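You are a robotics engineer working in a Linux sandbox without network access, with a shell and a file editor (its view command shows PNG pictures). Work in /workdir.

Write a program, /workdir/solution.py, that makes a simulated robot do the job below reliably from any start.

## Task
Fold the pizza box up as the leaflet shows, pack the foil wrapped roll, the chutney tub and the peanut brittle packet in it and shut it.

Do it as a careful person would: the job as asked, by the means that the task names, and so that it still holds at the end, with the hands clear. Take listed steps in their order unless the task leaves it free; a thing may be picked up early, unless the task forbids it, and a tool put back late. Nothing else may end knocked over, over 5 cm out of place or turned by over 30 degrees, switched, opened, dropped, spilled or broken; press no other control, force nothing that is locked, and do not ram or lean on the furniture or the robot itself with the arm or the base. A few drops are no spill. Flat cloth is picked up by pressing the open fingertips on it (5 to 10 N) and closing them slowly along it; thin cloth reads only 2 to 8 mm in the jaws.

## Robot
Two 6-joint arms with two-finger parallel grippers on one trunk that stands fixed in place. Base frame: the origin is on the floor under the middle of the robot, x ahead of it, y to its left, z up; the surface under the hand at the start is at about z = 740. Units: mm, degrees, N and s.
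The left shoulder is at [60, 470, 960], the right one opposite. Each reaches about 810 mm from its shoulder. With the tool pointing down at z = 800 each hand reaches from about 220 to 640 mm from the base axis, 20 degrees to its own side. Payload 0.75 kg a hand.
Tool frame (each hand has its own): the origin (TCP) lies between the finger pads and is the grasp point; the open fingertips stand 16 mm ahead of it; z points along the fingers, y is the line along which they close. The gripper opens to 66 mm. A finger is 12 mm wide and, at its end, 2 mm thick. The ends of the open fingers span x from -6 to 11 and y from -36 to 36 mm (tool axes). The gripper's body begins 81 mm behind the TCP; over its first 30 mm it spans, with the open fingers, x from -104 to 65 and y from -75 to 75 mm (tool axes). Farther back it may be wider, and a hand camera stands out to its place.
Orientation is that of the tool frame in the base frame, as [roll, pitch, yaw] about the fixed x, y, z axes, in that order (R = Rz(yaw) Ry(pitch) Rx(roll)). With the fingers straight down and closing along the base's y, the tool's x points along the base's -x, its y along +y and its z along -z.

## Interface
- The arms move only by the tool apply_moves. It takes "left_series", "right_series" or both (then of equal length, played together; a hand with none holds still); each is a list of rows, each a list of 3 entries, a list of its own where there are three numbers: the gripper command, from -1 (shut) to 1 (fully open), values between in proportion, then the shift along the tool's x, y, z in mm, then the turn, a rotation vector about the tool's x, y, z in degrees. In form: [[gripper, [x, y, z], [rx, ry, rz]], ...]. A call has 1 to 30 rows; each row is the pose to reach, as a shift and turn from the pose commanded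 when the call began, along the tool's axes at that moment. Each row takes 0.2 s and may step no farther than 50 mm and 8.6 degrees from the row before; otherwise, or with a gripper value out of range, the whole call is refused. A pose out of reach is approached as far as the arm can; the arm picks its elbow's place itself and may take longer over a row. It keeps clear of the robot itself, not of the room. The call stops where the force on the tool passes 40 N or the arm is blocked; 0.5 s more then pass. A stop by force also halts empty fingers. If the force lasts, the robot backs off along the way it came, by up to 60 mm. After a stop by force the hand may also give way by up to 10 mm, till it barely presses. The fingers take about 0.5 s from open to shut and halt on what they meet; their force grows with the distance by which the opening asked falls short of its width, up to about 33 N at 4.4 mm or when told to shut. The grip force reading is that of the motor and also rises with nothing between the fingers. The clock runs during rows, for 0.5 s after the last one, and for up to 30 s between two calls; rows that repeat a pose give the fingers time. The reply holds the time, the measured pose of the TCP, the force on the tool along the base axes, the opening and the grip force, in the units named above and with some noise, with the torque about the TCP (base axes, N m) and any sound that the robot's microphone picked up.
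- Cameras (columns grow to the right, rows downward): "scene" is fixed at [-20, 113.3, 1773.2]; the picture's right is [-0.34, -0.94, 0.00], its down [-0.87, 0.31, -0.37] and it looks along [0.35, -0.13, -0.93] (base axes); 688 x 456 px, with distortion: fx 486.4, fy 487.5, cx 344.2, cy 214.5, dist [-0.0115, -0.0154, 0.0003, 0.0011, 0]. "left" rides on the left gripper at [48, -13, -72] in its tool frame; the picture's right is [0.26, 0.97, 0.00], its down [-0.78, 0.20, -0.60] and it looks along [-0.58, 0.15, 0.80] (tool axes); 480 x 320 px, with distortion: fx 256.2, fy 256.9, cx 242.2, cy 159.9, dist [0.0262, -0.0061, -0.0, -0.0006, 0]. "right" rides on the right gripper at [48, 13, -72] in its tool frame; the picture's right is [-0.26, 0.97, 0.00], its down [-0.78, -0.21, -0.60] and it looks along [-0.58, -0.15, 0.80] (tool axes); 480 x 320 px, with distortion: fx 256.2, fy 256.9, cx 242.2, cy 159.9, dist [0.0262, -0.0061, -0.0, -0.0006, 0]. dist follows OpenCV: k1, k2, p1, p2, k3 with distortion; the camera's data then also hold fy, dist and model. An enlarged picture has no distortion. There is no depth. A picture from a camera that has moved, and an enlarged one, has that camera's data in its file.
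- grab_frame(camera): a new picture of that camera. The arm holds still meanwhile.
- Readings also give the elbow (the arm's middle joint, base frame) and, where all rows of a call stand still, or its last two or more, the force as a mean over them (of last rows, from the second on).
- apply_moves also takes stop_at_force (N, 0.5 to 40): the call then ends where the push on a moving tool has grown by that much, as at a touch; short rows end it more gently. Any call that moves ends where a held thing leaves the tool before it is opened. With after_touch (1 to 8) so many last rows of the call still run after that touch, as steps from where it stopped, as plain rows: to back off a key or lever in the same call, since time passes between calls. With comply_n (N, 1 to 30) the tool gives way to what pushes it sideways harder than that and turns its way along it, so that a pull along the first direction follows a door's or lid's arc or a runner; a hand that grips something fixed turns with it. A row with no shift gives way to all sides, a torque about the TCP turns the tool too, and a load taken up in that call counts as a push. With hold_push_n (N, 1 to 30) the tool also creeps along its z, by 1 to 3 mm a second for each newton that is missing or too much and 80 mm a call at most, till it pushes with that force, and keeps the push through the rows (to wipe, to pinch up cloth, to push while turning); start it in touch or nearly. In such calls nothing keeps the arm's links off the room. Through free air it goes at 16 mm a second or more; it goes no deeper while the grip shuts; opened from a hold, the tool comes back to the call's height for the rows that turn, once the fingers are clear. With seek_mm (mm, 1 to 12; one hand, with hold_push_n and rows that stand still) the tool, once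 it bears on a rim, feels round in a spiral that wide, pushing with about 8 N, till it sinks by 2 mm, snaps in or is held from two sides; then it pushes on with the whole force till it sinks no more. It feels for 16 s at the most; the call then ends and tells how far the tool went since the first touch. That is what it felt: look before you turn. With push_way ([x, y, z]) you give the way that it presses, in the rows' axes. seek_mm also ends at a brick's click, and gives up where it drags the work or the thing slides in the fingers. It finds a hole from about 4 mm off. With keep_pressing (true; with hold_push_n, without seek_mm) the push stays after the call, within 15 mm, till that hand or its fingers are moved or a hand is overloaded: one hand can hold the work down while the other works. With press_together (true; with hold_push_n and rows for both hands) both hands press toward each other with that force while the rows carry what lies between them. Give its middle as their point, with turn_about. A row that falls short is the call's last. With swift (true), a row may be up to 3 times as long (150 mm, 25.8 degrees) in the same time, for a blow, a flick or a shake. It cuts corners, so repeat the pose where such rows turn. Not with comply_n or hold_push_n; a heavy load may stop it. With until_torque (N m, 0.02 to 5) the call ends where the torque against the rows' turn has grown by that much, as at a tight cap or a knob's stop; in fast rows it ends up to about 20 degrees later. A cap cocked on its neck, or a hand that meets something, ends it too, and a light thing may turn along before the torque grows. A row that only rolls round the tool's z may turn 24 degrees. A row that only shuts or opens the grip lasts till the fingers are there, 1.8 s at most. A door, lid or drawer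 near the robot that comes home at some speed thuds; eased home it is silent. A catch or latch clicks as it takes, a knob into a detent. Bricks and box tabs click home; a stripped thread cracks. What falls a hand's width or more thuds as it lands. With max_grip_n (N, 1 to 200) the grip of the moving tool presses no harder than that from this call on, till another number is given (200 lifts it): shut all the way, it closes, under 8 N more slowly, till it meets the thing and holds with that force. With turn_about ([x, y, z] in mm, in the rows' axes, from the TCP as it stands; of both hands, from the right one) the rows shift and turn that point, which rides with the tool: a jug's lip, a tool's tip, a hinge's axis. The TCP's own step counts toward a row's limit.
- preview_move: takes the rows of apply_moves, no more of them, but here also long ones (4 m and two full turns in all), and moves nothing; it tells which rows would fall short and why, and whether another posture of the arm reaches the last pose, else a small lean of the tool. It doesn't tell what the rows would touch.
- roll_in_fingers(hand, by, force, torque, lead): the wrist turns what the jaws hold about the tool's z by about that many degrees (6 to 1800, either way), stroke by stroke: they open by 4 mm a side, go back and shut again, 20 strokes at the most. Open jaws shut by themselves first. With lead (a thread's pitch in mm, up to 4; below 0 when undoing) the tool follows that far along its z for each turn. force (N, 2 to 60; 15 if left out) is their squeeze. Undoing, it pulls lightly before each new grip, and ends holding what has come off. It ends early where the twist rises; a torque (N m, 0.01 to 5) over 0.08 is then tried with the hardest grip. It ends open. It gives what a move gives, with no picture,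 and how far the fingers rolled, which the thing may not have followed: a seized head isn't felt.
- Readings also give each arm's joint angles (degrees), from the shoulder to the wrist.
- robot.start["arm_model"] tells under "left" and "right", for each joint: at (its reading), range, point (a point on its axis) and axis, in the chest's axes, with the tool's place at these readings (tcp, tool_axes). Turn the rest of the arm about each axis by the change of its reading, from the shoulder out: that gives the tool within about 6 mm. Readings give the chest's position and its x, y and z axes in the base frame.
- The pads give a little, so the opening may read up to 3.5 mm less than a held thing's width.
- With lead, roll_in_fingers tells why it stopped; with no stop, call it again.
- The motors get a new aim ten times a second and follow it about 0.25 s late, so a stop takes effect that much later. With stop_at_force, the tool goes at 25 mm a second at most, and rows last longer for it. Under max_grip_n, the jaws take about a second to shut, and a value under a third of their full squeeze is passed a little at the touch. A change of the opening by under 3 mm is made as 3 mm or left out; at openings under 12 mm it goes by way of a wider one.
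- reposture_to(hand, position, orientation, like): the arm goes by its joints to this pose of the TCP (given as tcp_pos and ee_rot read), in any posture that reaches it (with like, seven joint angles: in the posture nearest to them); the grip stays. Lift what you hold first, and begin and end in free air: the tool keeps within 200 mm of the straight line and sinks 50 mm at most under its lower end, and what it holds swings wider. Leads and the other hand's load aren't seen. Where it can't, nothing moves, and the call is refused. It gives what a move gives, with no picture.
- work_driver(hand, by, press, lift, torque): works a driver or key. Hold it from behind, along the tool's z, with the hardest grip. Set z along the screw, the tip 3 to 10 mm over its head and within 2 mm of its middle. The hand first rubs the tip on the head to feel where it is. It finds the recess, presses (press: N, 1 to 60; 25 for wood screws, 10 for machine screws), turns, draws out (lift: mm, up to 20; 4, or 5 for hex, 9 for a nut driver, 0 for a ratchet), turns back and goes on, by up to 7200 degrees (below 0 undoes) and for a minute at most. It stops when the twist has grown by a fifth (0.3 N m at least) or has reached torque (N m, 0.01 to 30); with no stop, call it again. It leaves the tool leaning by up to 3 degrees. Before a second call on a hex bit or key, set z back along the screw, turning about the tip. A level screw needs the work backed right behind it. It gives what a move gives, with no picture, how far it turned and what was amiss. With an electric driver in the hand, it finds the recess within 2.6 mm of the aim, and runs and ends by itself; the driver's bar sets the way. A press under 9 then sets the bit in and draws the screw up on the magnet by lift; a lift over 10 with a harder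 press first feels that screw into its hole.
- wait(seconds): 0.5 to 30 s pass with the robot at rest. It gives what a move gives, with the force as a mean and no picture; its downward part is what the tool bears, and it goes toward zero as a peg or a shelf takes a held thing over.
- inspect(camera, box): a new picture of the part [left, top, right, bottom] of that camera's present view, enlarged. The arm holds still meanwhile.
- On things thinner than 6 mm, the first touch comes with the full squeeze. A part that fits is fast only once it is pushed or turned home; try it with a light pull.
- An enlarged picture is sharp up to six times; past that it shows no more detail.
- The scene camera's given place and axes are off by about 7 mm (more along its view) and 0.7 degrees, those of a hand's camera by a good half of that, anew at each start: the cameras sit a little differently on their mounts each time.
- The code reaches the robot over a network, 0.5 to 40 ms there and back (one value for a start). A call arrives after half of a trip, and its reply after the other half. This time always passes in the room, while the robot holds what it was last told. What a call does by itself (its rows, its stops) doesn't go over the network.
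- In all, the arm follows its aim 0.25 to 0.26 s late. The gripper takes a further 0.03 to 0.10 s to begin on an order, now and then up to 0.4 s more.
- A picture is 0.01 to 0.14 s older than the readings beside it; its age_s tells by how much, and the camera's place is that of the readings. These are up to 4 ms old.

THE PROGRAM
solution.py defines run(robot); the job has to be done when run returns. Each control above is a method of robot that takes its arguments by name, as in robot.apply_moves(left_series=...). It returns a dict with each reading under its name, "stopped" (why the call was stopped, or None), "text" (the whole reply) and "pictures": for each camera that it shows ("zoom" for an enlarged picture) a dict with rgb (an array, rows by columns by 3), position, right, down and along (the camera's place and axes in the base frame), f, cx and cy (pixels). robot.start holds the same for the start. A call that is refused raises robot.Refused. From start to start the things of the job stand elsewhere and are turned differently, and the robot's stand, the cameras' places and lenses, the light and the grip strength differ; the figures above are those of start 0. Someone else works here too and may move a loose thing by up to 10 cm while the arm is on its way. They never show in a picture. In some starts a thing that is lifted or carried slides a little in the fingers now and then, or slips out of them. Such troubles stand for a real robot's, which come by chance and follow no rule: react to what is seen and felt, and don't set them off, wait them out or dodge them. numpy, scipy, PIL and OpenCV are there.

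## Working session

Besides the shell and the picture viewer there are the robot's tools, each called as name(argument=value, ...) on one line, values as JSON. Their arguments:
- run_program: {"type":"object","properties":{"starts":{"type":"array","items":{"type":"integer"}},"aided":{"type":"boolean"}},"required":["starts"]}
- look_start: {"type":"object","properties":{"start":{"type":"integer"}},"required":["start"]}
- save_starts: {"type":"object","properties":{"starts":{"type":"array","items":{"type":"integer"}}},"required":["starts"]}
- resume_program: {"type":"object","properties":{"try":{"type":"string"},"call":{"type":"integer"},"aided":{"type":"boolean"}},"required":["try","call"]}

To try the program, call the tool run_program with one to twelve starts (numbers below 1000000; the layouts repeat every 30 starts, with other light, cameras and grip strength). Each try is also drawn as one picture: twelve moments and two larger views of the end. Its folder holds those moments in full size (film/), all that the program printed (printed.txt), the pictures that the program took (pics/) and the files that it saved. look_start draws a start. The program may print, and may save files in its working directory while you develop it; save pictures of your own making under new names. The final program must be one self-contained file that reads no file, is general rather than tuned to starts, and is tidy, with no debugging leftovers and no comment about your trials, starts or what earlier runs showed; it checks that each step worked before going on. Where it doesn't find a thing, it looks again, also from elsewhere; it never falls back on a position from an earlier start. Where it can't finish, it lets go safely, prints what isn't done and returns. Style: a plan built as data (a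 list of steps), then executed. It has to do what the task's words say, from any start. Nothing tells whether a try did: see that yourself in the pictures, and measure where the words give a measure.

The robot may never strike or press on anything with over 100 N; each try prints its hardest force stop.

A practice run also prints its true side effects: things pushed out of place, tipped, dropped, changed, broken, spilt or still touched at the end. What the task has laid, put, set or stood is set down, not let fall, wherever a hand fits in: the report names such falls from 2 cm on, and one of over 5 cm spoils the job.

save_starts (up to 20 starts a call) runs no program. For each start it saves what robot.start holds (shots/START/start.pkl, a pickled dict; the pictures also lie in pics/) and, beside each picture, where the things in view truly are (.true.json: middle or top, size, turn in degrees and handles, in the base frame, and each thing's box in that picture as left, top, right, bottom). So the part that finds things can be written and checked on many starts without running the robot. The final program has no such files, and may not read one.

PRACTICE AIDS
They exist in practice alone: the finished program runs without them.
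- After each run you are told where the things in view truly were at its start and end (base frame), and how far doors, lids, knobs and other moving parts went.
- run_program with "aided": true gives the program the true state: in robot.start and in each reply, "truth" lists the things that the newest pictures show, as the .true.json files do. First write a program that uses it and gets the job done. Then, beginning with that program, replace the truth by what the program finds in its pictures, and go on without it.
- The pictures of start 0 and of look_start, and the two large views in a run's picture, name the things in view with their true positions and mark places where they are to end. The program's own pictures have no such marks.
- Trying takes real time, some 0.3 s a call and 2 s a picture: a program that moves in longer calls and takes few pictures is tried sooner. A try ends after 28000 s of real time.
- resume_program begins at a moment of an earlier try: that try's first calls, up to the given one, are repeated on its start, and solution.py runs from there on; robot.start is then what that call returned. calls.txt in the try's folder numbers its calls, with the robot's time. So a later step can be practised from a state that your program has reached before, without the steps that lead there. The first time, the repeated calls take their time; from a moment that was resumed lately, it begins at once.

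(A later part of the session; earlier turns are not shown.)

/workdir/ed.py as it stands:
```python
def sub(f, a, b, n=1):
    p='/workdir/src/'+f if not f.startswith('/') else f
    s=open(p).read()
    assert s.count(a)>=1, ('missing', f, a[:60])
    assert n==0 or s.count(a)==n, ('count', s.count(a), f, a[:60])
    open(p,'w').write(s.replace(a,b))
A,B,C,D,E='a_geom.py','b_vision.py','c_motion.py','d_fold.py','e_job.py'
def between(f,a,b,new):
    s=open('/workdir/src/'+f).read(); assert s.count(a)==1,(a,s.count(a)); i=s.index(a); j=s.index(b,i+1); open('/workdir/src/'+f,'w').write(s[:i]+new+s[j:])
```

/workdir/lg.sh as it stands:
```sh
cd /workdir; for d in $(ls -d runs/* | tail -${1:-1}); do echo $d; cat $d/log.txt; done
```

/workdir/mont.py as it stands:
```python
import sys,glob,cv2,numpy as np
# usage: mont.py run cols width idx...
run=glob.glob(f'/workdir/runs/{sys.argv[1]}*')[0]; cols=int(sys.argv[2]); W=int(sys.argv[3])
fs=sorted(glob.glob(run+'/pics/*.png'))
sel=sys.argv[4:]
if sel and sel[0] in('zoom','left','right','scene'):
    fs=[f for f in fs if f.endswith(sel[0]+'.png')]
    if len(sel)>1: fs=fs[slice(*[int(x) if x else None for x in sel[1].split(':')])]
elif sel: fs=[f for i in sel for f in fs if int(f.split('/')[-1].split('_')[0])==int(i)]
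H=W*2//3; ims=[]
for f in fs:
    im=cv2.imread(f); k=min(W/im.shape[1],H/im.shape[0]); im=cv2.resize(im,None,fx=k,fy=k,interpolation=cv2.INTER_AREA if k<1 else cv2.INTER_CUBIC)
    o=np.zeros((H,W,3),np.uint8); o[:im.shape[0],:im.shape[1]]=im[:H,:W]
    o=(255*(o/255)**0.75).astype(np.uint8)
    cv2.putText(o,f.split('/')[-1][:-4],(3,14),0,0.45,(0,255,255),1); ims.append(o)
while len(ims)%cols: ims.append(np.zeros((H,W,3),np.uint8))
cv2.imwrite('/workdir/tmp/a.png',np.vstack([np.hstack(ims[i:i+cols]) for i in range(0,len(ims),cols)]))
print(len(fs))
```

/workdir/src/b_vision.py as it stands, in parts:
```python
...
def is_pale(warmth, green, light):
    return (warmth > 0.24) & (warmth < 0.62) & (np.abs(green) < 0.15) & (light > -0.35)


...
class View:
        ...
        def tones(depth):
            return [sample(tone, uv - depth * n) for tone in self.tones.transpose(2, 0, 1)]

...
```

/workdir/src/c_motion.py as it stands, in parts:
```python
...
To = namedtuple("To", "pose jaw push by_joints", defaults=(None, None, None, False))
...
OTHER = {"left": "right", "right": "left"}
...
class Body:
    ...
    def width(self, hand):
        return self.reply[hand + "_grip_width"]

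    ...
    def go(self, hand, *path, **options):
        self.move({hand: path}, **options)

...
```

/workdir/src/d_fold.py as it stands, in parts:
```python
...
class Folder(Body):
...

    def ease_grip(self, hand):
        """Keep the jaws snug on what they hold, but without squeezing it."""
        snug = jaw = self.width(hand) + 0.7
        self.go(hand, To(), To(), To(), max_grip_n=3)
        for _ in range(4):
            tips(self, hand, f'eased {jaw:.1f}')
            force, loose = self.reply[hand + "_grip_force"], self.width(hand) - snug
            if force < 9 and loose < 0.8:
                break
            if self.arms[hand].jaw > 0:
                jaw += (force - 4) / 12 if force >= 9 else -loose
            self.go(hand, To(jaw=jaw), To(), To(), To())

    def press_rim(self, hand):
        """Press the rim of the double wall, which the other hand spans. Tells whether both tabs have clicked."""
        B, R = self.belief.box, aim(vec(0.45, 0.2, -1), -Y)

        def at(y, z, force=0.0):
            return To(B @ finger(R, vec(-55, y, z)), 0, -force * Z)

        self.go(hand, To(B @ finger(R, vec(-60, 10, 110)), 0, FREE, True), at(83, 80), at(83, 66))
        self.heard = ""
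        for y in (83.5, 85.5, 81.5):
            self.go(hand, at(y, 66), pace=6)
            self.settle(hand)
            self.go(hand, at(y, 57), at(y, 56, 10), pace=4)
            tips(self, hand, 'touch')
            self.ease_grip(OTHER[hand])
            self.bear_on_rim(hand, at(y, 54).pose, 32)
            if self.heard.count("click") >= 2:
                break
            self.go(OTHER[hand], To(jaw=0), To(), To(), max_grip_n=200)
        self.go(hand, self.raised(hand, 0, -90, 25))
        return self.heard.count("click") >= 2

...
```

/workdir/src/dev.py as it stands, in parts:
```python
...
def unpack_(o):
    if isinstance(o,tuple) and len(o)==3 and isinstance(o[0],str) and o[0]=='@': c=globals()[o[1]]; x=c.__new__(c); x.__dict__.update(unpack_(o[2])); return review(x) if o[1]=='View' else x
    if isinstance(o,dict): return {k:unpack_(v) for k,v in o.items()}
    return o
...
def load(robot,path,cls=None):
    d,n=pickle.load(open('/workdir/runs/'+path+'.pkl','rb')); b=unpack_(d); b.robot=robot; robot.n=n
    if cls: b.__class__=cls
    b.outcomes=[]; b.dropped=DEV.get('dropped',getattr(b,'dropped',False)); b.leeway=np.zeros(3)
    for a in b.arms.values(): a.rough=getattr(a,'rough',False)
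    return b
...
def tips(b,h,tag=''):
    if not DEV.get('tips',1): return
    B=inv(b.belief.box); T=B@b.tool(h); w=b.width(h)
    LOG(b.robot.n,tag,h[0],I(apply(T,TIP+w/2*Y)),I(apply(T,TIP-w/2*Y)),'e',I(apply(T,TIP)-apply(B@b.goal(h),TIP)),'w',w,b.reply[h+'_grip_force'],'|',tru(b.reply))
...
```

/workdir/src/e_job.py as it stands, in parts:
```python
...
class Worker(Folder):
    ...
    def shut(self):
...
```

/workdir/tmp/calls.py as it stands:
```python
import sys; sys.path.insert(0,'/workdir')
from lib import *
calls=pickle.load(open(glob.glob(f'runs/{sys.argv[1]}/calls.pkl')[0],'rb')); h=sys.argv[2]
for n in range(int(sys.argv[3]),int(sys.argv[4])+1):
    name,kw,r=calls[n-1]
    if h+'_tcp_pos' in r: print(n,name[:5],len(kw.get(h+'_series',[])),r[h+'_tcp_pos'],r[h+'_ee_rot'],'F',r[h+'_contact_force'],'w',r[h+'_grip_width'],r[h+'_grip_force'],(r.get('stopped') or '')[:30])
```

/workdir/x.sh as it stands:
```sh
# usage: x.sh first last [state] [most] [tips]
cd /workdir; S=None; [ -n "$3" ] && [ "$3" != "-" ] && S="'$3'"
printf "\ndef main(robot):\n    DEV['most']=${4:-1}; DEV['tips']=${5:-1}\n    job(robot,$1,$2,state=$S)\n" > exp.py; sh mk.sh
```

resume_program(try="086_start10", call=390, aided=true)

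```text
start 10: the program ran to its end; ended at 977 s after 64 calls; force stops 0; side effects: none; picture: runs/090_start10/film.png
truly, at the start (base frame, mm): pizza box middle [451.0, -312.0, 741.0], turned 175.0 degrees; foil wrapped roll middle [543.0, 10.0, 752.0], turned -71.0 degrees; pizza box inside top [451.0, -314.0, 743.0], turned 175.0 degrees; chutney tub middle [329.0, -65.0, 752.0], turned 83.0 degrees; peanut brittle packet middle [321.0, 198.0, 749.0], turned -89.0 degrees; pizza box back wall middle [442.0, -424.0, 741.0], turned to -0.0 degrees (shut 90.0, open 0.0); pizza box right side middle [344.0, -303.0, 741.0], turned to -0.0 degrees (shut 90.0, open 0.0); pizza box left side middle [558.0, -321.0, 741.0], turned to -0.0 degrees (shut 90.0, open 0.0); pizza box right back ear middle [335.0, -415.0, 741.0], turned to 0.0 degrees (shut 90.0, open 0.0); pizza box left back ear middle [548.0, -433.0, 741.0], turned to 0.0 degrees (shut 90.0, open 0.0); pizza box front wall middle [460.0, -201.0, 741.0], turned to -0.0 degrees (shut 90.0, open 0.0); pizza box inner wall middle [465.0, -143.0, 741.0], turned to -0.0 degrees (shut 90.0, open 0.0); pizza box lid middle [433.0, -531.0, 741.0], turned to 0.0 degrees (shut 90.0, open 0.0); pizza box wall top middle [463.0, -172.0, 741.0], turned to -0.0 degrees (shut 90.0, open 0.0); pizza box right front ear middle [354.0, -191.0, 741.0], turned to -0.0 degrees (shut 90.0, open 0.0); pizza box left front ear middle [567.0, -209.0, 741.0], turned to -0.0 degrees (shut 90.0, open 0.0)
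truly, at the end (base frame, mm): pizza box middle [364.0, -65.0, 742.0], turned 179.0 degrees; foil wrapped roll middle [539.0, 245.0, 752.0], turned -135.0 degrees; pizza box inside top [364.0, -66.0, 743.0], turned 179.0 degrees; chutney tub middle [410.0, 215.0, 752.0], turned 23.0 degrees; peanut brittle packet middle [320.0, 212.0, 749.0], turned -179.0 degrees; pizza box lid flap middle [360.0, -386.0, 742.0], turned to 0.0 degrees (shut 90.0, open 0.0); pizza box right lid wing middle [264.0, -286.0, 742.0], turned to 0.0 degrees (shut 90.0, open 0.0); pizza box lid middle [361.0, -284.0, 741.0], turned to 0.0 degrees (shut 90.0, open 0.0); pizza box left lid wing middle [458.0, -288.0, 742.0], turned to 0.0 degrees (shut 90.0, open 0.0)
truly, parts that move: pizza box back wall turns from 90 (shut) to 0 (open) degrees: -0 at the start, -1.6 to 0.1 on the way, -0 at the end; pizza box right side turns from 90 (shut) to 0 (open) degrees: -0 at the start, -0 to 91.6 on the way, 89.5 at the end; pizza box left side turns from 90 (shut) to 0 (open) degrees: -0 at the start, -0 to 90.1 on the way, 89.5 at the end; pizza box right back ear turns from 90 (shut) to 0 (open) degrees: 0 at the start, 0 to 88.1 on the way, 83.7 at the end; pizza box left back ear turns from 90 (shut) to 0 (open) degrees: 0 at the start, 0 to 87.6 on the way, 82.4 at the end; pizza box front wall turns from 90 (shut) to 0 (open) degrees: -0 at the start, -0 to 90.6 on the way, 89.4 at the end; pizza box inner wall turns from 90 (shut) to 0 (open) degrees: -0 at the start, -0 to 139.7 on the way, 88.6 at the end; pizza box lid turns from 90 (shut) to 0 (open) degrees: 0 at the start, -0.6 to 0.2 on the way, 0 at the end
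```

```bash
cd /workdir && sh lg.sh | cut -c1-150 | tail -n +11
```

```text
407 shut l 26,86,26 26,78,26 e 1,-1,8 w 8.1 21.7 | fs=90 inner=122 fbe=82 
416 touch r -57,82,56 -57,82,56 e -2,-1,0 w 0.0 25.6 | 364,-66,742 -1 t0 inner=120 
416 eased 8.8 l 26,86,26 26,78,26 e 1,-1,8 w 8.1 21.3 | 
417 eased 8.8 l 26,87,25 26,78,25 e 1,-1,7 w 8.4 15.3 | 
418 eased 9.7 l 26,87,24 26,77,24 e 1,-2,6 w 9.7 3.0 | ns=88 fs=88 
STOP 419 stopped in row 2 (left hand): the held thing left the tool; the commanded pose is now the measured one
STOP 420 stopped in row 2 (left hand): the held thing left the tool; the commanded pose is now the measured one
STOP 421 stopped in row 2 (left hand): the held thing left the tool; the commanded pose is now the measured one
422 eased 8.8 l 25,87,23 25,79,23 e 0,0,5 w 7.9 32.4 | 364,-66,743 -1 t1 back=-2 
424 18 r -57,84,56 -57,84,56 e -2,0,2 w 0.0 25.9 | 365,-65,742 0 t0 inner=116 
425 23 r -57,84,56 -57,84,56 e -2,0,2 w 0.0 25.8 | inner=114 
426 28 r -57,83,55 -57,83,55 e -2,0,1 w 0.0 25.3 | inner=106 
427 33 r -57,83,55 -57,83,55 e -2,0,1 w 0.0 25.3 | 
428 pressed r -57,83,55 -57,83,55 e -2,0,1 w 0.0 25.7 | 
434 touch r -53,85,56 -53,85,56 e 2,-1,0 w 0.0 25.7 | 364,-65,742 -1 t0 inner=115 
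434 eased 8.8 l 26,87,22 26,79,22 e 1,0,4 w 8.1 24.4 | 
435 eased 8.8 l 26,87,22 26,79,22 e 1,0,4 w 8.4 16.2 | 
436 eased 9.8 l 26,88,22 26,78,22 e 1,0,4 w 9.9 2.9 | 365,-65,742 -1 t0 inner=113 
437 eased 8.7 l 26,88,22 26,79,22 e 1,0,4 w 8.6 13.8 | 364,-65,742 -1 t0 
439 18 r -53,85,56 -53,85,56 e 2,0,2 w 0.0 25.6 | 365,-64,742 -1 t0 
TEXT 440 ['heard: click, click']
440 23 r -53,84,54 -53,84,54 e 2,-1,0 w 0.0 25.4 | inner=100 
441 28 r -53,85,54 -53,85,54 e 2,-1,0 w 0.0 25.4 | 
442 33 r -53,84,54 -53,84,54 e 2,-1,0 w 0.0 25.5 | 
443 38 r -53,84,54 -53,84,54 e 2,-1,0 w 0.0 25.4 | inner=94 
444 pressed r -53,84,53 -53,84,53 e 2,-1,-1 w 0.0 25.2 | 365,-64,741 -1 t0 ns=90 fs=90 inner=89 back=-0 
454 look 91/95 60/60 60/33 368,-67,-1 e4,-2,-0 ns=90 fs=90 front=90 top=90 inner=90 nfe=90
DONE call 454
END sim 976.5 real 77 cpu 2
```

```bash
cd /workdir && python3 - <<'E'
from ed import *
between(D,'    def ease_grip(self, hand):','    def press_rim(self, hand):','''    def ease_grip(self, hand):
        """Keep the shut jaws snug on what they hold, but without squeezing it. The gripper makes no small changes,
        so it comes to each opening from shut."""
        jaw = self.width(hand) + 1.9
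        for last in (False, False, False, True):
            self.go(hand, To(jaw=jaw), To(), To())
            tips(self, hand, f'eased {jaw:.1f}')
            force = self.reply[hand + "_grip_force"]
            if last or 3 < force < 9:
                return
            jaw += (force - 6) / 7
            self.go(hand, To(jaw=0), To(), To())

''')
sub(D,"self.go(OTHER[hand], To(jaw=0), To(), To(), max_grip_n=200)","self.go(OTHER[hand], To(jaw=0), To(), To())")
E
grep "== 14.1" runs/086_start{17,13,9}/log.txt; sh x.sh 14 14 086_start10/s14 1 1
```

```text
runs/086_start17/log.txt:== 14.1 fold the inner wall down into its slots (call 404, 902s)
runs/086_start13/log.txt:== 14.1 fold the inner wall down into its slots (call 386, 871s)
runs/086_start9/log.txt:== 14.1 fold the inner wall down into its slots (call 428, 953s)
```

resume_program(try="086_start10", call=390, aided=true)

```text
start 10: the program ran to its end; ended at 971 s after 58 calls; force stops 0; side effects: none; picture: runs/091_start10/film.png
truly, at the start (base frame, mm): pizza box middle [451.0, -312.0, 741.0], turned 175.0 degrees; foil wrapped roll middle [543.0, 10.0, 752.0], turned -71.0 degrees; pizza box inside top [451.0, -314.0, 743.0], turned 175.0 degrees; chutney tub middle [329.0, -65.0, 752.0], turned 83.0 degrees; peanut brittle packet middle [321.0, 198.0, 749.0], turned -89.0 degrees; pizza box back wall middle [442.0, -424.0, 741.0], turned to -0.0 degrees (shut 90.0, open 0.0); pizza box right side middle [344.0, -303.0, 741.0], turned to -0.0 degrees (shut 90.0, open 0.0); pizza box left side middle [558.0, -321.0, 741.0], turned to -0.0 degrees (shut 90.0, open 0.0); pizza box right back ear middle [335.0, -415.0, 741.0], turned to 0.0 degrees (shut 90.0, open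 0.0); pizza box left back ear middle [548.0, -433.0, 741.0], turned to 0.0 degrees (shut 90.0, open 0.0); pizza box front wall middle [460.0, -201.0, 741.0], turned to -0.0 degrees (shut 90.0, open 0.0); pizza box inner wall middle [465.0, -143.0, 741.0], turned to -0.0 degrees (shut 90.0, open 0.0); pizza box lid middle [433.0, -531.0, 741.0], turned to 0.0 degrees (shut 90.0, open 0.0); pizza box wall top middle [463.0, -172.0, 741.0], turned to -0.0 degrees (shut 90.0, open 0.0); pizza box right front ear middle [354.0, -191.0, 741.0], turned to -0.0 degrees (shut 90.0, open 0.0); pizza box left front ear middle [567.0, -209.0, 741.0], turned to -0.0 degrees (shut 90.0, open 0.0)
truly, at the end (base frame, mm): pizza box middle [364.0, -64.0, 742.0], turned 179.0 degrees; foil wrapped roll middle [539.0, 245.0, 752.0], turned -135.0 degrees; pizza box inside top [364.0, -66.0, 743.0], turned 179.0 degrees; chutney tub middle [410.0, 215.0, 752.0], turned 23.0 degrees; peanut brittle packet middle [320.0, 212.0, 749.0], turned -179.0 degrees; pizza box lid flap middle [359.0, -385.0, 742.0], turned to 0.0 degrees (shut 90.0, open 0.0); pizza box right lid wing middle [264.0, -285.0, 742.0], turned to 0.0 degrees (shut 90.0, open 0.0); pizza box lid middle [361.0, -283.0, 741.0], turned to 0.0 degrees (shut 90.0, open 0.0); pizza box left lid wing middle [457.0, -288.0, 742.0], turned to 0.0 degrees (shut 90.0, open 0.0)
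truly, parts that move: pizza box back wall turns from 90 (shut) to 0 (open) degrees: -0 at the start, -0.8 to 0.1 on the way, -0 at the end; pizza box right side turns from 90 (shut) to 0 (open) degrees: -0 at the start, -0 to 90.1 on the way, 89.6 at the end; pizza box left side turns from 90 (shut) to 0 (open) degrees: -0 at the start, -0 to 89.6 on the way, 89.6 at the end; pizza box right back ear turns from 90 (shut) to 0 (open) degrees: 0 at the start, 0 to 86.2 on the way, 80.2 at the end; pizza box left back ear turns from 90 (shut) to 0 (open) degrees: 0 at the start, 0 to 85.6 on the way, 78.8 at the end; pizza box front wall turns from 90 (shut) to 0 (open) degrees: -0 at the start, -0 to 90.6 on the way, 89.4 at the end; pizza box inner wall turns from 90 (shut) to 0 (open) degrees: -0 at the start, -0 to 136.5 on the way, 88.2 at the end; pizza box lid turns from 90 (shut) to 0 (open) degrees: 0 at the start, -0.1 to 0.2 on the way, 0 at the end
```

```bash
cd /workdir && sh lg.sh | cut -c1-150 | tail -n +11
```

```text
409 shut l 25,87,25 25,79,25 e 0,-1,7 w 8.1 20.7 | 363,-65,741 -1 t0 fs=89 inner=122 nbe=80 fbe=79 
418 touch r -55,84,57 -55,84,57 e 0,0,1 w 0.0 23.6 | 364,-66,742 -1 t0 
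419 eased 10.0 l 25,87,24 25,79,24 e 0,0,6 w 8.6 9.3 | 364,-65,742 -1 t0 
421 eased 10.5 l 25,88,24 25,77,24 e 0,0,6 w 11.0 2.9 | 364,-65,742 0 t0 fs=88 inner=117 
423 eased 10.0 l 25,89,23 25,77,24 e 0,0,5 w 12.1 3.5 | 364,-65,742 -1 t0 
424 18 r -54,85,56 -54,85,56 e 1,1,2 w 0.0 23.6 | 364,-65,742 0 t0 
425 23 r -55,85,56 -55,85,56 e 0,2,2 w 0.0 23.0 | inner=115 
426 28 r -54,85,55 -54,85,55 e 1,1,1 w 0.0 23.6 | inner=109 
427 33 r -54,85,55 -54,85,55 e 1,1,1 w 0.0 23.7 | 
428 pressed r -54,85,55 -54,85,55 e 1,1,1 w 0.0 24.0 | 364,-65,742 -1 t0 
432 touch r -55,86,56 -55,86,56 e 0,1,0 w 0.0 23.6 | 364,-65,741 -1 t0 inner=116 
433 eased 10.0 l 26,89,22 26,78,22 e 1,0,4 w 11.4 3.5 | 364,-65,742 -1 t0 inner=113 
434 18 r -55,87,56 -55,87,56 e 0,1,2 w 0.0 23.3 | 364,-64,742 -1 t0 inner=111 
TEXT 435 ['heard: click, click']
435 23 r -55,86,55 -55,86,55 e 0,1,1 w 0.0 23.4 | inner=100 
436 28 r -55,86,55 -55,86,55 e 0,1,1 w 0.0 23.5 | 
437 33 r -56,86,54 -56,86,54 e -1,1,0 w 0.0 23.8 | 
438 38 r -56,86,54 -56,86,54 e -1,0,0 w 0.0 23.9 | inner=94 
439 pressed r -56,86,53 -56,86,53 e -1,0,-1 w 0.0 23.4 | fs=90 inner=88 
448 look 92/92 61/58 60/57 367,-67,-1 e3,-3,-0 ns=90 fs=90 front=90 top=90 inner=90 nfe=90
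DONE call 448
END sim 970.9 real 63 cpu 2
```

```bash
cd /workdir && python3 - <<'E'
from ed import *
between(D,'    def ease_grip(self, hand):','    def press_rim(self, hand):','''    def ease_grip(self, hand, play):
        """Keep the shut jaws snug on what they hold, but without squeezing it. The gripper leaves out small changes;
        if it ignores the force limit, it is opened by `play` mm instead."""
        self.go(hand, To(), To(), To(), max_grip_n=3)
        if self.reply[hand + "_grip_force"] > 10:
            self.go(hand, To(jaw=self.width(hand) + play), To(), To(), To(), max_grip_n=200)
        tips(self, hand, 'eased')

''')
sub(D,"for y in (83.5, 85.5, 81.5):","for y, play in ((83.5, 2.0), (85.5, 2.5), (82.0, 2.2), (85.0, 1.8)):")
sub(D,"self.ease_grip(OTHER[hand])","self.ease_grip(OTHER[hand], play)")
sub(D,"self.go(OTHER[hand], To(jaw=0), To(), To())","self.go(OTHER[hand], To(jaw=0), To(), To(), max_grip_n=200)")
E
grep -n "== 23.1" runs/086_start17/log.txt; sh x.sh 25 26 086_start17/s23 1 1
```

```text
192:== 23.1 shut the lid (call 720, 1567s)
```

resume_program(try="086_start17", call=720, aided=true)

```text
start 17: the program ran to its end; ended at 1683 s after 51 calls; force stops 0; side effects: none; picture: runs/092_start17/film.png
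truly, at the start (base frame, mm): pizza box middle [390.0, -135.0, 741.0], turned 153.0 degrees; foil wrapped roll middle [609.0, 164.0, 752.0], turned 8.0 degrees; pizza box inside top [389.0, -136.0, 743.0], turned 153.0 degrees; chutney tub middle [403.0, 207.0, 752.0], turned -120.0 degrees; peanut brittle packet middle [313.0, 93.0, 749.0], turned -36.0 degrees; pizza box back wall middle [340.0, -235.0, 741.0], turned to -0.0 degrees (shut 90.0, open 0.0); pizza box left side middle [486.0, -183.0, 741.0], turned to -0.0 degrees (shut 90.0, open 0.0); pizza box left back ear middle [435.0, -283.0, 741.0], turned to 0.0 degrees (shut 90.0, open 0.0); pizza box right side middle [294.0, -86.0, 741.0], turned to -0.0 degrees (shut 90.0, open 0.0); pizza box right back ear middle [244.0, -186.0, 741.0], turned to 0.0 degrees (shut 90.0, open 0.0); pizza box lid middle [291.0, -330.0, 741.0], turned to -0.0 degrees (shut 90.0, open 0.0); pizza box front wall middle [441.0, -34.0, 741.0], turned to -0.0 degrees (shut 90.0, open 0.0); pizza box right front ear middle [345.0, 14.0, 741.0], turned to -0.0 degrees (shut 90.0, open 0.0); pizza box left lid wing middle [376.0, -377.0, 741.0], turned to 0.0 degrees (shut 90.0, open 0.0); pizza box left front ear middle [536.0, -82.0, 741.0], turned to -0.0 degrees (shut 90.0, open 0.0); pizza box wall top middle [454.0, -9.0, 741.0], turned to -0.0 degrees (shut 90.0, open 0.0)
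truly, at the end (base frame, mm): pizza box middle [374.0, 42.0, 741.0], turned 180.0 degrees; pizza box wall top middle [375.0, 126.0, 793.0], turned to 88.9 degrees (shut 90.0, open 0.0); pizza box right front ear middle [322.0, 126.0, 767.0], turned to 89.6 degrees (shut 90.0, open 0.0); pizza box front wall middle [375.0, 129.0, 767.0], turned to 89.5 degrees (shut 90.0, open 0.0)
truly, parts that move: pizza box back wall turns from 90 (shut) to 0 (open) degrees: -0 at the start, -1.5 to 90.5 on the way, 87.5 at the end; pizza box left side turns from 90 (shut) to 0 (open) degrees: -0 at the start, -0 to 139.9 on the way, 89.2 at the end; pizza box left back ear turns from 90 (shut) to 0 (open) degrees: 0 at the start, -11 to 145.9 on the way, 89.8 at the end; pizza box right side turns from 90 (shut) to 0 (open) degrees: -0 at the start, -0 to 139.5 on the way, 89.2 at the end; pizza box right back ear turns from 90 (shut) to 0 (open) degrees: 0 at the start, -10.2 to 144.4 on the way, 89.8 at the end; pizza box lid turns from 90 (shut) to 0 (open) degrees: -0 at the start, -1.2 to 92.3 on the way, 92.3 at the end; pizza box front wall turns from 90 (shut) to 0 (open) degrees: -0 at the start, -0.2 to 90.6 on the way, 89.5 at the end; pizza box right front ear turns from 90 (shut) to 0 (open) degrees: -0 at the start, -10.2 to 143.9 on the way, 89.6 at the end
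```

```bash
cd /workdir && sh lg.sh | cut -c1-150
```

```text
runs/092_start17
== 25.1 shut the lid (call 720, 0s)
726 rim l -29,77,56 28,77,56 e 0,1,0 w 56.5 0.0 | 373,41,741 0 t0 ns=88 fs=88 front=90 top=76 inner=103 back=39 nfe=90 ffe=90 nbe=84 fbe=85 
727 look 97 371,42,-0 e-2,1,-0 ns=90/88 fs=90/88 front=91/90 top=90/76 inner=90/103 back=38/39 nfe=90/90 ffe=90/90 nbe=84/84 fbe=83/85 fw=93 nw=91 fla
732 pushed r 23,-16,93 -26,-16,93 e -1,1,1 w 49.3 0.3 | back=90 lid=61 nbe=90 fw=91 nw=90 flap=57 
735 look 97 55 52 372,42,-0 e-1,1,-0 back=91/90 lid=63/61 nbe=84/90 fbe=83/90 fw=93/91 nw=91/90 flap=58/57
737 take l -1,88,98 -1,35,104 e -1,0,0 w 53.8 0.1 | lid=66 fbe=90 
741 (72, 120) l 2,67,74 2,44,92 e 2,4,-2 w 30.2 0.8 | 374,40,741 -1 t0 back=87 lid=76 flap=102 
742 (76, 117, 26) l 1,70,66 1,46,85 e 1,4,-1 w 30.8 3.1 | 374,40,741 0 t0 lid=79 flap=98 
743 (80, 110, 22) l 1,73,57 1,43,77 e 1,1,-1 w 35.6 0.5 | 374,41,742 0 t0 lid=82 flap=94 
745 press l -1,88,52 -1,38,52 e -1,3,-4 w 50.2 0.0 | 374,42,741 0 t0 lid=92 flap=88 
755 look 96/91 60/72 74/76 96/91 372,43,-0 e-2,1,-0 back=88 lid=92 flap=88
== 26.1 press the shut box's tabs home (call 755, 1651s)
762 18 l 33,85,52 -33,84,52 e 0,1,-2 w 66.1 0.0 | 
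763 23 l 33,84,52 -33,84,52 e 0,1,-2 w 66.1 0.0 | 
764 28 l 33,85,52 -33,84,52 e 0,1,-2 w 66.1 0.0 | 
765 33 l 33,85,52 -33,84,52 e 0,1,-2 w 66.1 0.0 | top=79 inner=101 
766 38 l 33,84,51 -33,84,51 e 0,1,-3 w 66.1 0.0 | top=84 inner=96 flap=86 
767 pressed l 33,84,51 -33,84,51 e 0,1,-3 w 66.1 0.1 | top=89 inner=92 
771 look 97 92 61 372,43,-0 e-2,1,-0 top=90/89
DONE call 771
END sim 1682.9 real 77 cpu 3
```

```bash
cd /workdir; cut -c1-150 runs/085_start6/log.txt | head -40; ls runs/085_start6/pics | grep png | tr '\n' ' '; python3 mont.py 085_start6 4 420 $(ls runs/085_start6/pics/*.png | head -12 | xargs -n1 basename | cut -d_ -f1)
```

```text
== 20.1 pack the foil wrapped roll (call 721, 0s)
731 pin l -27,-2,12 37,-2,13 e 5,-2,7 w 63.8 0.1 | 367,43,741 -1 t0 ns=88 fs=88 front=90 top=76 inner=103 back=36 lid=5 nfe=90 nbe=86 fbe=84 nw=90 
732 dragged l -68,4,3 -3,6,3 e 20,5,-3 w 64.6 0.1 | 321,44,741 0 t0 back=33 
733 dragged l -83,-3,3 -18,-1,3 e 19,5,-3 w 64.3 0.0 | 307,35,741 1 t0 
738 look 49 295,13,1 e3,-17,-0 ns=90 fs=90 front=91/90 top=90/76 inner=90 back=36 lid=7/4 nfe=90 ffe=90 nbe=84 fbe=83 fw=94 nw=92/90 flap=58/57
739 look 59 296,13,1 e4,-17,-0
748 spot f 336,87 None true 327,80,788
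751 spot f 336,87 None true 327,80,788
TEXT 753 ["left hand out of reach, approached as far as the arm can: row 2 (row 2: the arm would meet the robot's body; short by 10.0 mm and 0.0 degre
754 spot f 336,87 None true 327,80,788
758 spot f 336,87 None true 327,80,788
TROUBLE 758 the foil wrapped roll is not where it was
761 look 49 295,13,1 e3,-17,-0
762 look 59 296,13,1 e4,-17,-0
== 20.2 pack the foil wrapped roll (call 762, 1650s)
775 spot f 336,87 None true 327,80,788
778 spot f 336,87 None true 327,80,788
TEXT 780 ["left hand out of reach, approached as far as the arm can: row 2 (row 2: the arm would meet the robot's body; short by 12.0 mm and 0.0 degre
781 spot f 336,87 None true 327,80,788
785 spot f 336,87 None true 327,80,788
TROUBLE 785 the foil wrapped roll is not where it was
788 look 50 295,13,1 e3,-17,-0
789 look 59 296,13,1 e4,-17,-0
== 20.3 pack the foil wrapped roll (call 789, 1690s)
802 spot f 336,87 None true 327,80,788
805 spot f 336,87 None true 327,80,788
TEXT 807 ["left hand out of reach, approached as far as the arm can: row 2 (row 2: the arm would meet the robot's body; short by 10.0 mm and 0.0 degre
808 spot f 336,87 None true 327,80,788
812 spot f 336,87 None true 327,80,788
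TROUBLE 812 the foil wrapped roll is not where it was
815 look 50 295,13,1 e3,-17,-0
816 look 59 296,13,1 e4,-17,-0
== 20.4 pack the foil wrapped roll (call 816, 1729s)
enough
END sim 1729.3 real 72 cpu 6
784_zoom.png 785_scene.png 789_left.png 801_zoom.png 802_scene.png 803_scene.png 807_left.png 811_left.png 814_left.png 817_left.png 821_left.png 824_zoom.png 825_scene.png 826_scene.png 829_left.png 831_scene.png 834_left.png 838_left.png 841_left.png 844_left.png 848_left.png 851_zoom.png 852_scene.png 853_scene.png 856_left.png 858_scene.png 861_left.png 865_left.png 868_left.png 871_left.png 875_left.png 878_zoom.png 879_scene.png 12
```

View /workdir/tmp/a.png

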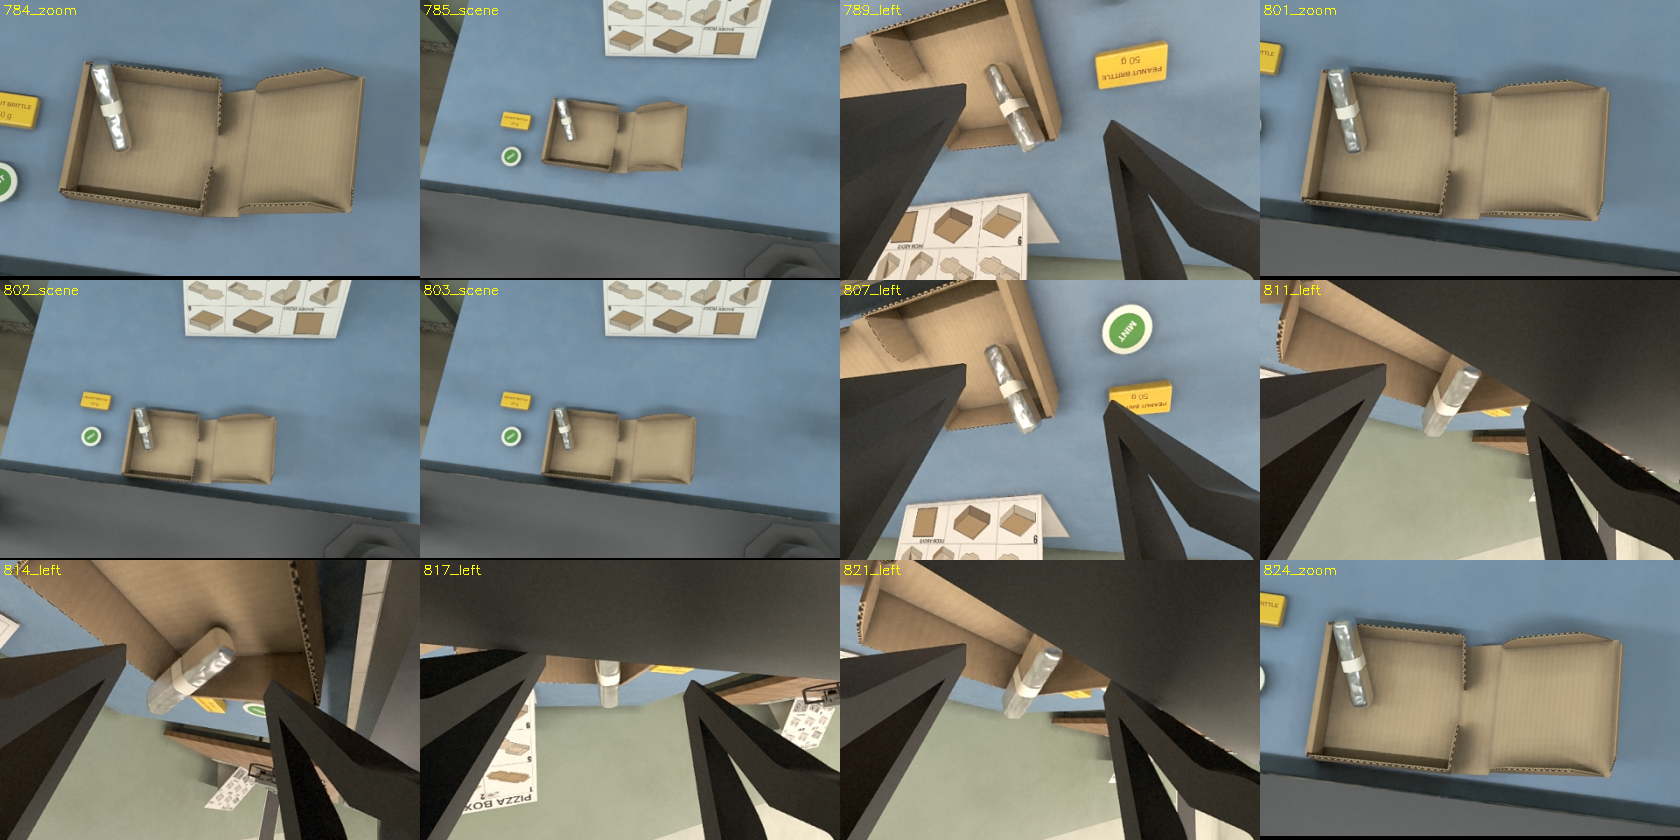

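```bash
cd /workdir && cat lib.py; cat tspot.py | head -30; ls runs/085_start6/spot* runs/081_start6/spot* runs/080_start6/spot* | tr '\n' ' '; cat > tmp/mask.py <<'E'
import sys; sys.path.insert(0,'/workdir')
from lib import *
ims=[]
for f in sys.argv[1:]:
    d=unpack_(pickle.load(open('runs/'+f+'.pkl','rb'))); v=d['views'][0]
    t=v.tones.transpose(2,0,1); im=v.rgb[...,::-1].copy(); m=is_pale(*t)
    o=im.copy(); o[m]=(0,0,255)
    w=cv2.applyColorMap(np.clip(t[0]*170,0,255).astype(np.uint8),cv2.COLORMAP_JET)
    ims.append(np.hstack([cv2.resize(x,(480,320)) for x in (im,o,w)]))
cv2.imwrite('tmp/a.png',np.vstack(ims))
E
python3 tmp/mask.py 085_start6/spot748 085_start6/spot754
```

```text
import glob
exec(''.join(open(f).read() for f in sorted(glob.glob('/workdir/src/[a-e]_*.py'))+['/workdir/src/dev.py']))
import json
def things(path):
    t=json.load(open(path)); t=t['things'] if isinstance(t,dict) else t
    return {o['name']:o for o in t}
# offline check of spot() on hand-camera dumps; usage: tspot.py RUNGLOB
import sys
from lib import *
for f in sorted(f for g in sys.argv[1:] for f in glob.glob(f'runs/{g}*/spot*.pkl')):
    d=unpack_(pickle.load(open(f,'rb'))); b=Belief(d['chains']); b.x,b.P=d['after']; v=d['views'][0]; out=f[5:8]+' '+f.split('/')[-1][4:-4]
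    T={i:d['truth'][i.name] for i in ITEMS if i.name in d['truth']}
    if not T: continue
    item=min(T,key=lambda i:np.linalg.norm(d['where'][:2,3]-T[i]['centre'][:2])); o=T[item]
    s=spot(item,v,b.eye(v),d['where'][2,3])
    print(out,item.name[0],None if s is None else I([*(s[:2,3]-o['centre'][:2]),0 if item is TUB else (np.degrees(np.arctan2(s[1,0],s[0,0]))-o['yaw']+90)%180-90]),end=' | ')
runs/080_start6/spot30.pkl runs/080_start6/spot47.pkl runs/080_start6/spot475.pkl runs/080_start6/spot66.pkl runs/080_start6/spot709.pkl runs/080_start6/spot712.pkl runs/080_start6/spot83.pkl runs/081_start6/spot709.pkl runs/085_start6/spot748.pkl runs/085_start6/spot751.pkl runs/085_start6/spot754.pkl runs/085_start6/spot758.pkl runs/085_start6/spot775.pkl runs/085_start6/spot778.pkl runs/085_start6/spot781.pkl runs/085_start6/spot785.pkl runs/085_start6/spot802.pkl runs/085_start6/spot805.pkl runs/085_start6/spot808.pkl runs/085_start6/spot812.pkl 
```

View /workdir/tmp/a.png

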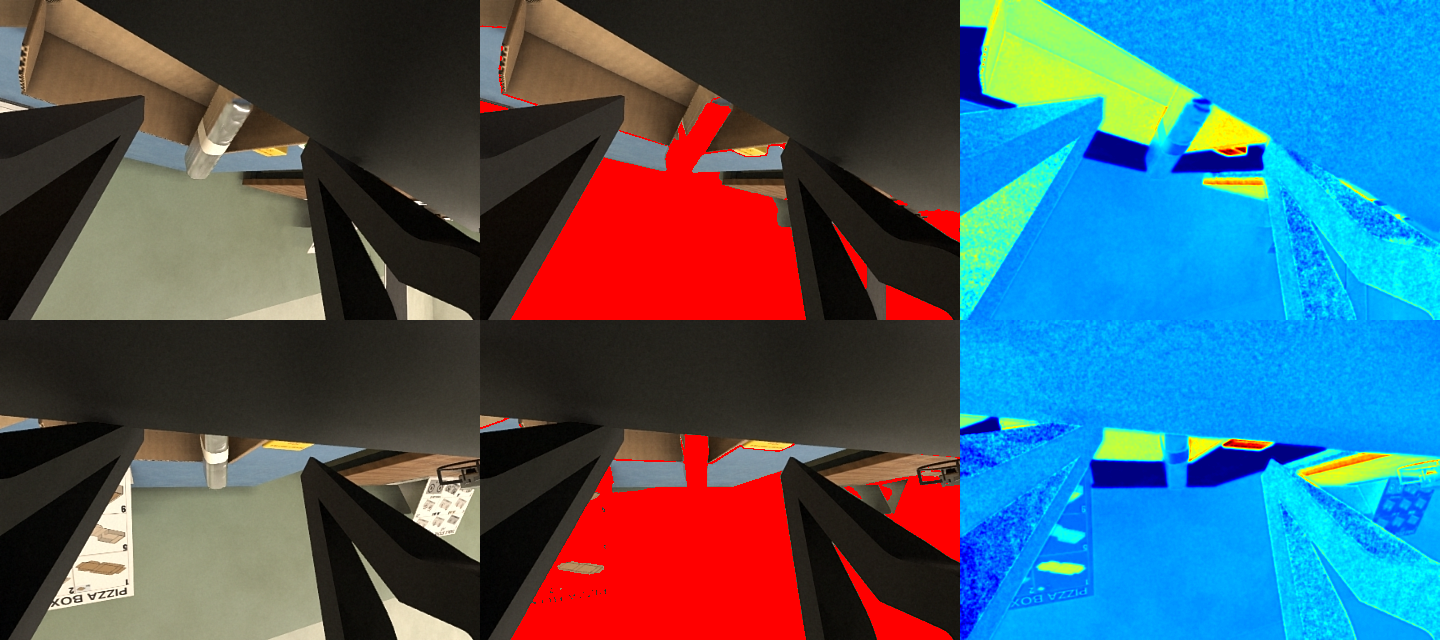

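```bash
cd /workdir && grep -nE "STOP|TROUBLE|took|down l|^== (2|3|4|15|2[0-2])\." runs/080_start6/log.txt runs/081_start6/log.txt | cut -d: -f3- | cut -c1-140; python3 tmp/calls.py 080_start6 left 714 720; grep -lE "left the tool" runs/08[06]*/log.txt | tr '\n' ' '; grep -E "TROUBLE.*left the tool" runs/0[789]*/log.txt | cut -c1-110
```

```text
== 2.1 put the foil wrapped roll out of the way (call 26, 44s)
38 took l 68,249,15 35,264,8 e 2,0,2 w 36.7 4.2 | 445,-153,741 -9 t0 
STOP 39 stopped in row 4 (left hand): the held thing left the tool; the commanded pose is now the measured one
TROUBLE 39 stopped in row 4 (left hand): the held thing left the tool
== 2.2 put the foil wrapped roll out of the way (call 42, 71s)
52 took l 73,244,13 40,259,5 e 2,-2,-1 w 36.5 3.4 | 445,-153,742 -9 t0 
56 down l 37,348,19 33,382,11 e 3,-3,6 w 35.0 5.5 | 
== 3.1 put the chutney tub out of the way (call 62, 105s)
71 took l -131,232,3 -124,186,3 e -1,0,-3 w 46.3 3.9 | 
73 down l -211,363,5 -204,318,5 e 0,-1,0 w 46.1 3.2 | 
== 4.1 put the peanut brittle packet out of the way (call 78, 129s)
87 took l -124,332,3 -99,363,3 e -1,1,-3 w 39.6 7.2 | 
89 down l -131,365,4 -91,371,4 e -1,0,-1 w 39.6 6.9 | 
== 15.1 slide the box on (call 470, 1041s)
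483 took l 169,264,7 168,299,7 e 0,0,1 w 35.0 3.9 | 363,-76,742 -1 t0 
487 down l 167,270,6 166,304,6 e 1,-1,2 w 35.0 3.7 | 
== 20.1 pack the foil wrapped roll (call 704, 1548s)
716 took l 163,150,4 162,185,4 e 0,0,-2 w 34.8 6.1 | back=37 fbe=84 
STOP 717 stopped in row 18 (left hand): the held thing left the tool; the commanded pose is now the measured one
TROUBLE 717 stopped in row 18 (left hand): the held thing left the tool
== 20.2 pack the foil wrapped roll (call 721, 1584s)
TROUBLE 754 the foil wrapped roll is not in sight
== 20.3 pack the foil wrapped roll (call 755, 1625s)
TROUBLE 775 the foil wrapped roll is not in sight
== 20.4 pack the foil wrapped roll (call 776, 1647s)
TROUBLE 796 the foil wrapped roll is not in sight
== 20.5 pack the foil wrapped roll (call 797, 1669s)
TROUBLE 817 the foil wrapped roll is not in sight
== 20.6 pack the foil wrapped roll (call 818, 1691s)
TROUBLE 838 the foil wrapped roll is not in sight
== 20.1 pack the foil wrapped roll (call 704, 0s)
716 took l 164,149,4 163,184,4 e 0,0,-2 w 35.0 4.2 | 369,43,741 0 t0 ns=89 fs=88 front=90 top=76 inner=103 back=37 nfe=90 ffe=90 nbe=86 fbe=
STOP 721 stopped in row 2 (left hand): the held thing left the tool; the commanded pose is now the measured one
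TROUBLE 721 stopped in row 2 (left hand): the held thing left the tool
== 20.2 pack the foil wrapped roll (call 725, 1584s)
714 apply 1 [532.8, 207.7, 789.1] [179.9, 0.2, 0.7] F [-12.9, 6.9, 1.7] w 59.8 0.1 
715 apply 4 [532.8, 207.6, 763.4] [179.7, -0.1, 0.8] F [0.8, 0.0, 3.4] w 59.8 0.0 
716 apply 3 [532.5, 208.4, 761.7] [-180.0, 0.0, 1.0] F [0.9, 0.0, 4.6] w 34.8 6.1 
717 apply 27 [425.1, 72.2, 831.5] [-179.8, -0.1, 0.0] F [1.9, 0.3, 0.1] w 13.0 0.0 stopped in row 18 (left hand):
718 apply 8 [424.8, 71.5, 898.9] [-179.6, 0.1, 0.0] F [2.3, -2.0, -5.0] w 24.7 0.0 
719 apply 30 [340.9, 456.3, 1012.0] [-179.3, -0.1, 144.5] F [7.9, -0.7, 1.9] w 58.8 0.0 
720 apply 7 [268.1, 498.4, 998.0] [-179.5, -0.4, 179.8] F [6.8, 1.2, 2.8] w 65.8 0.0 
runs/080_start6/log.txt runs/086_start13/log.txt runs/086_start18/log.txt runs/080_start6/log.txt:TROUBLE 39 stopped in row 4 (left hand): the held thing left the tool
runs/080_start6/log.txt:TROUBLE 717 stopped in row 18 (left hand): the held thing left the tool
runs/081_start6/log.txt:TROUBLE 721 stopped in row 2 (left hand): the held thing left the tool
```

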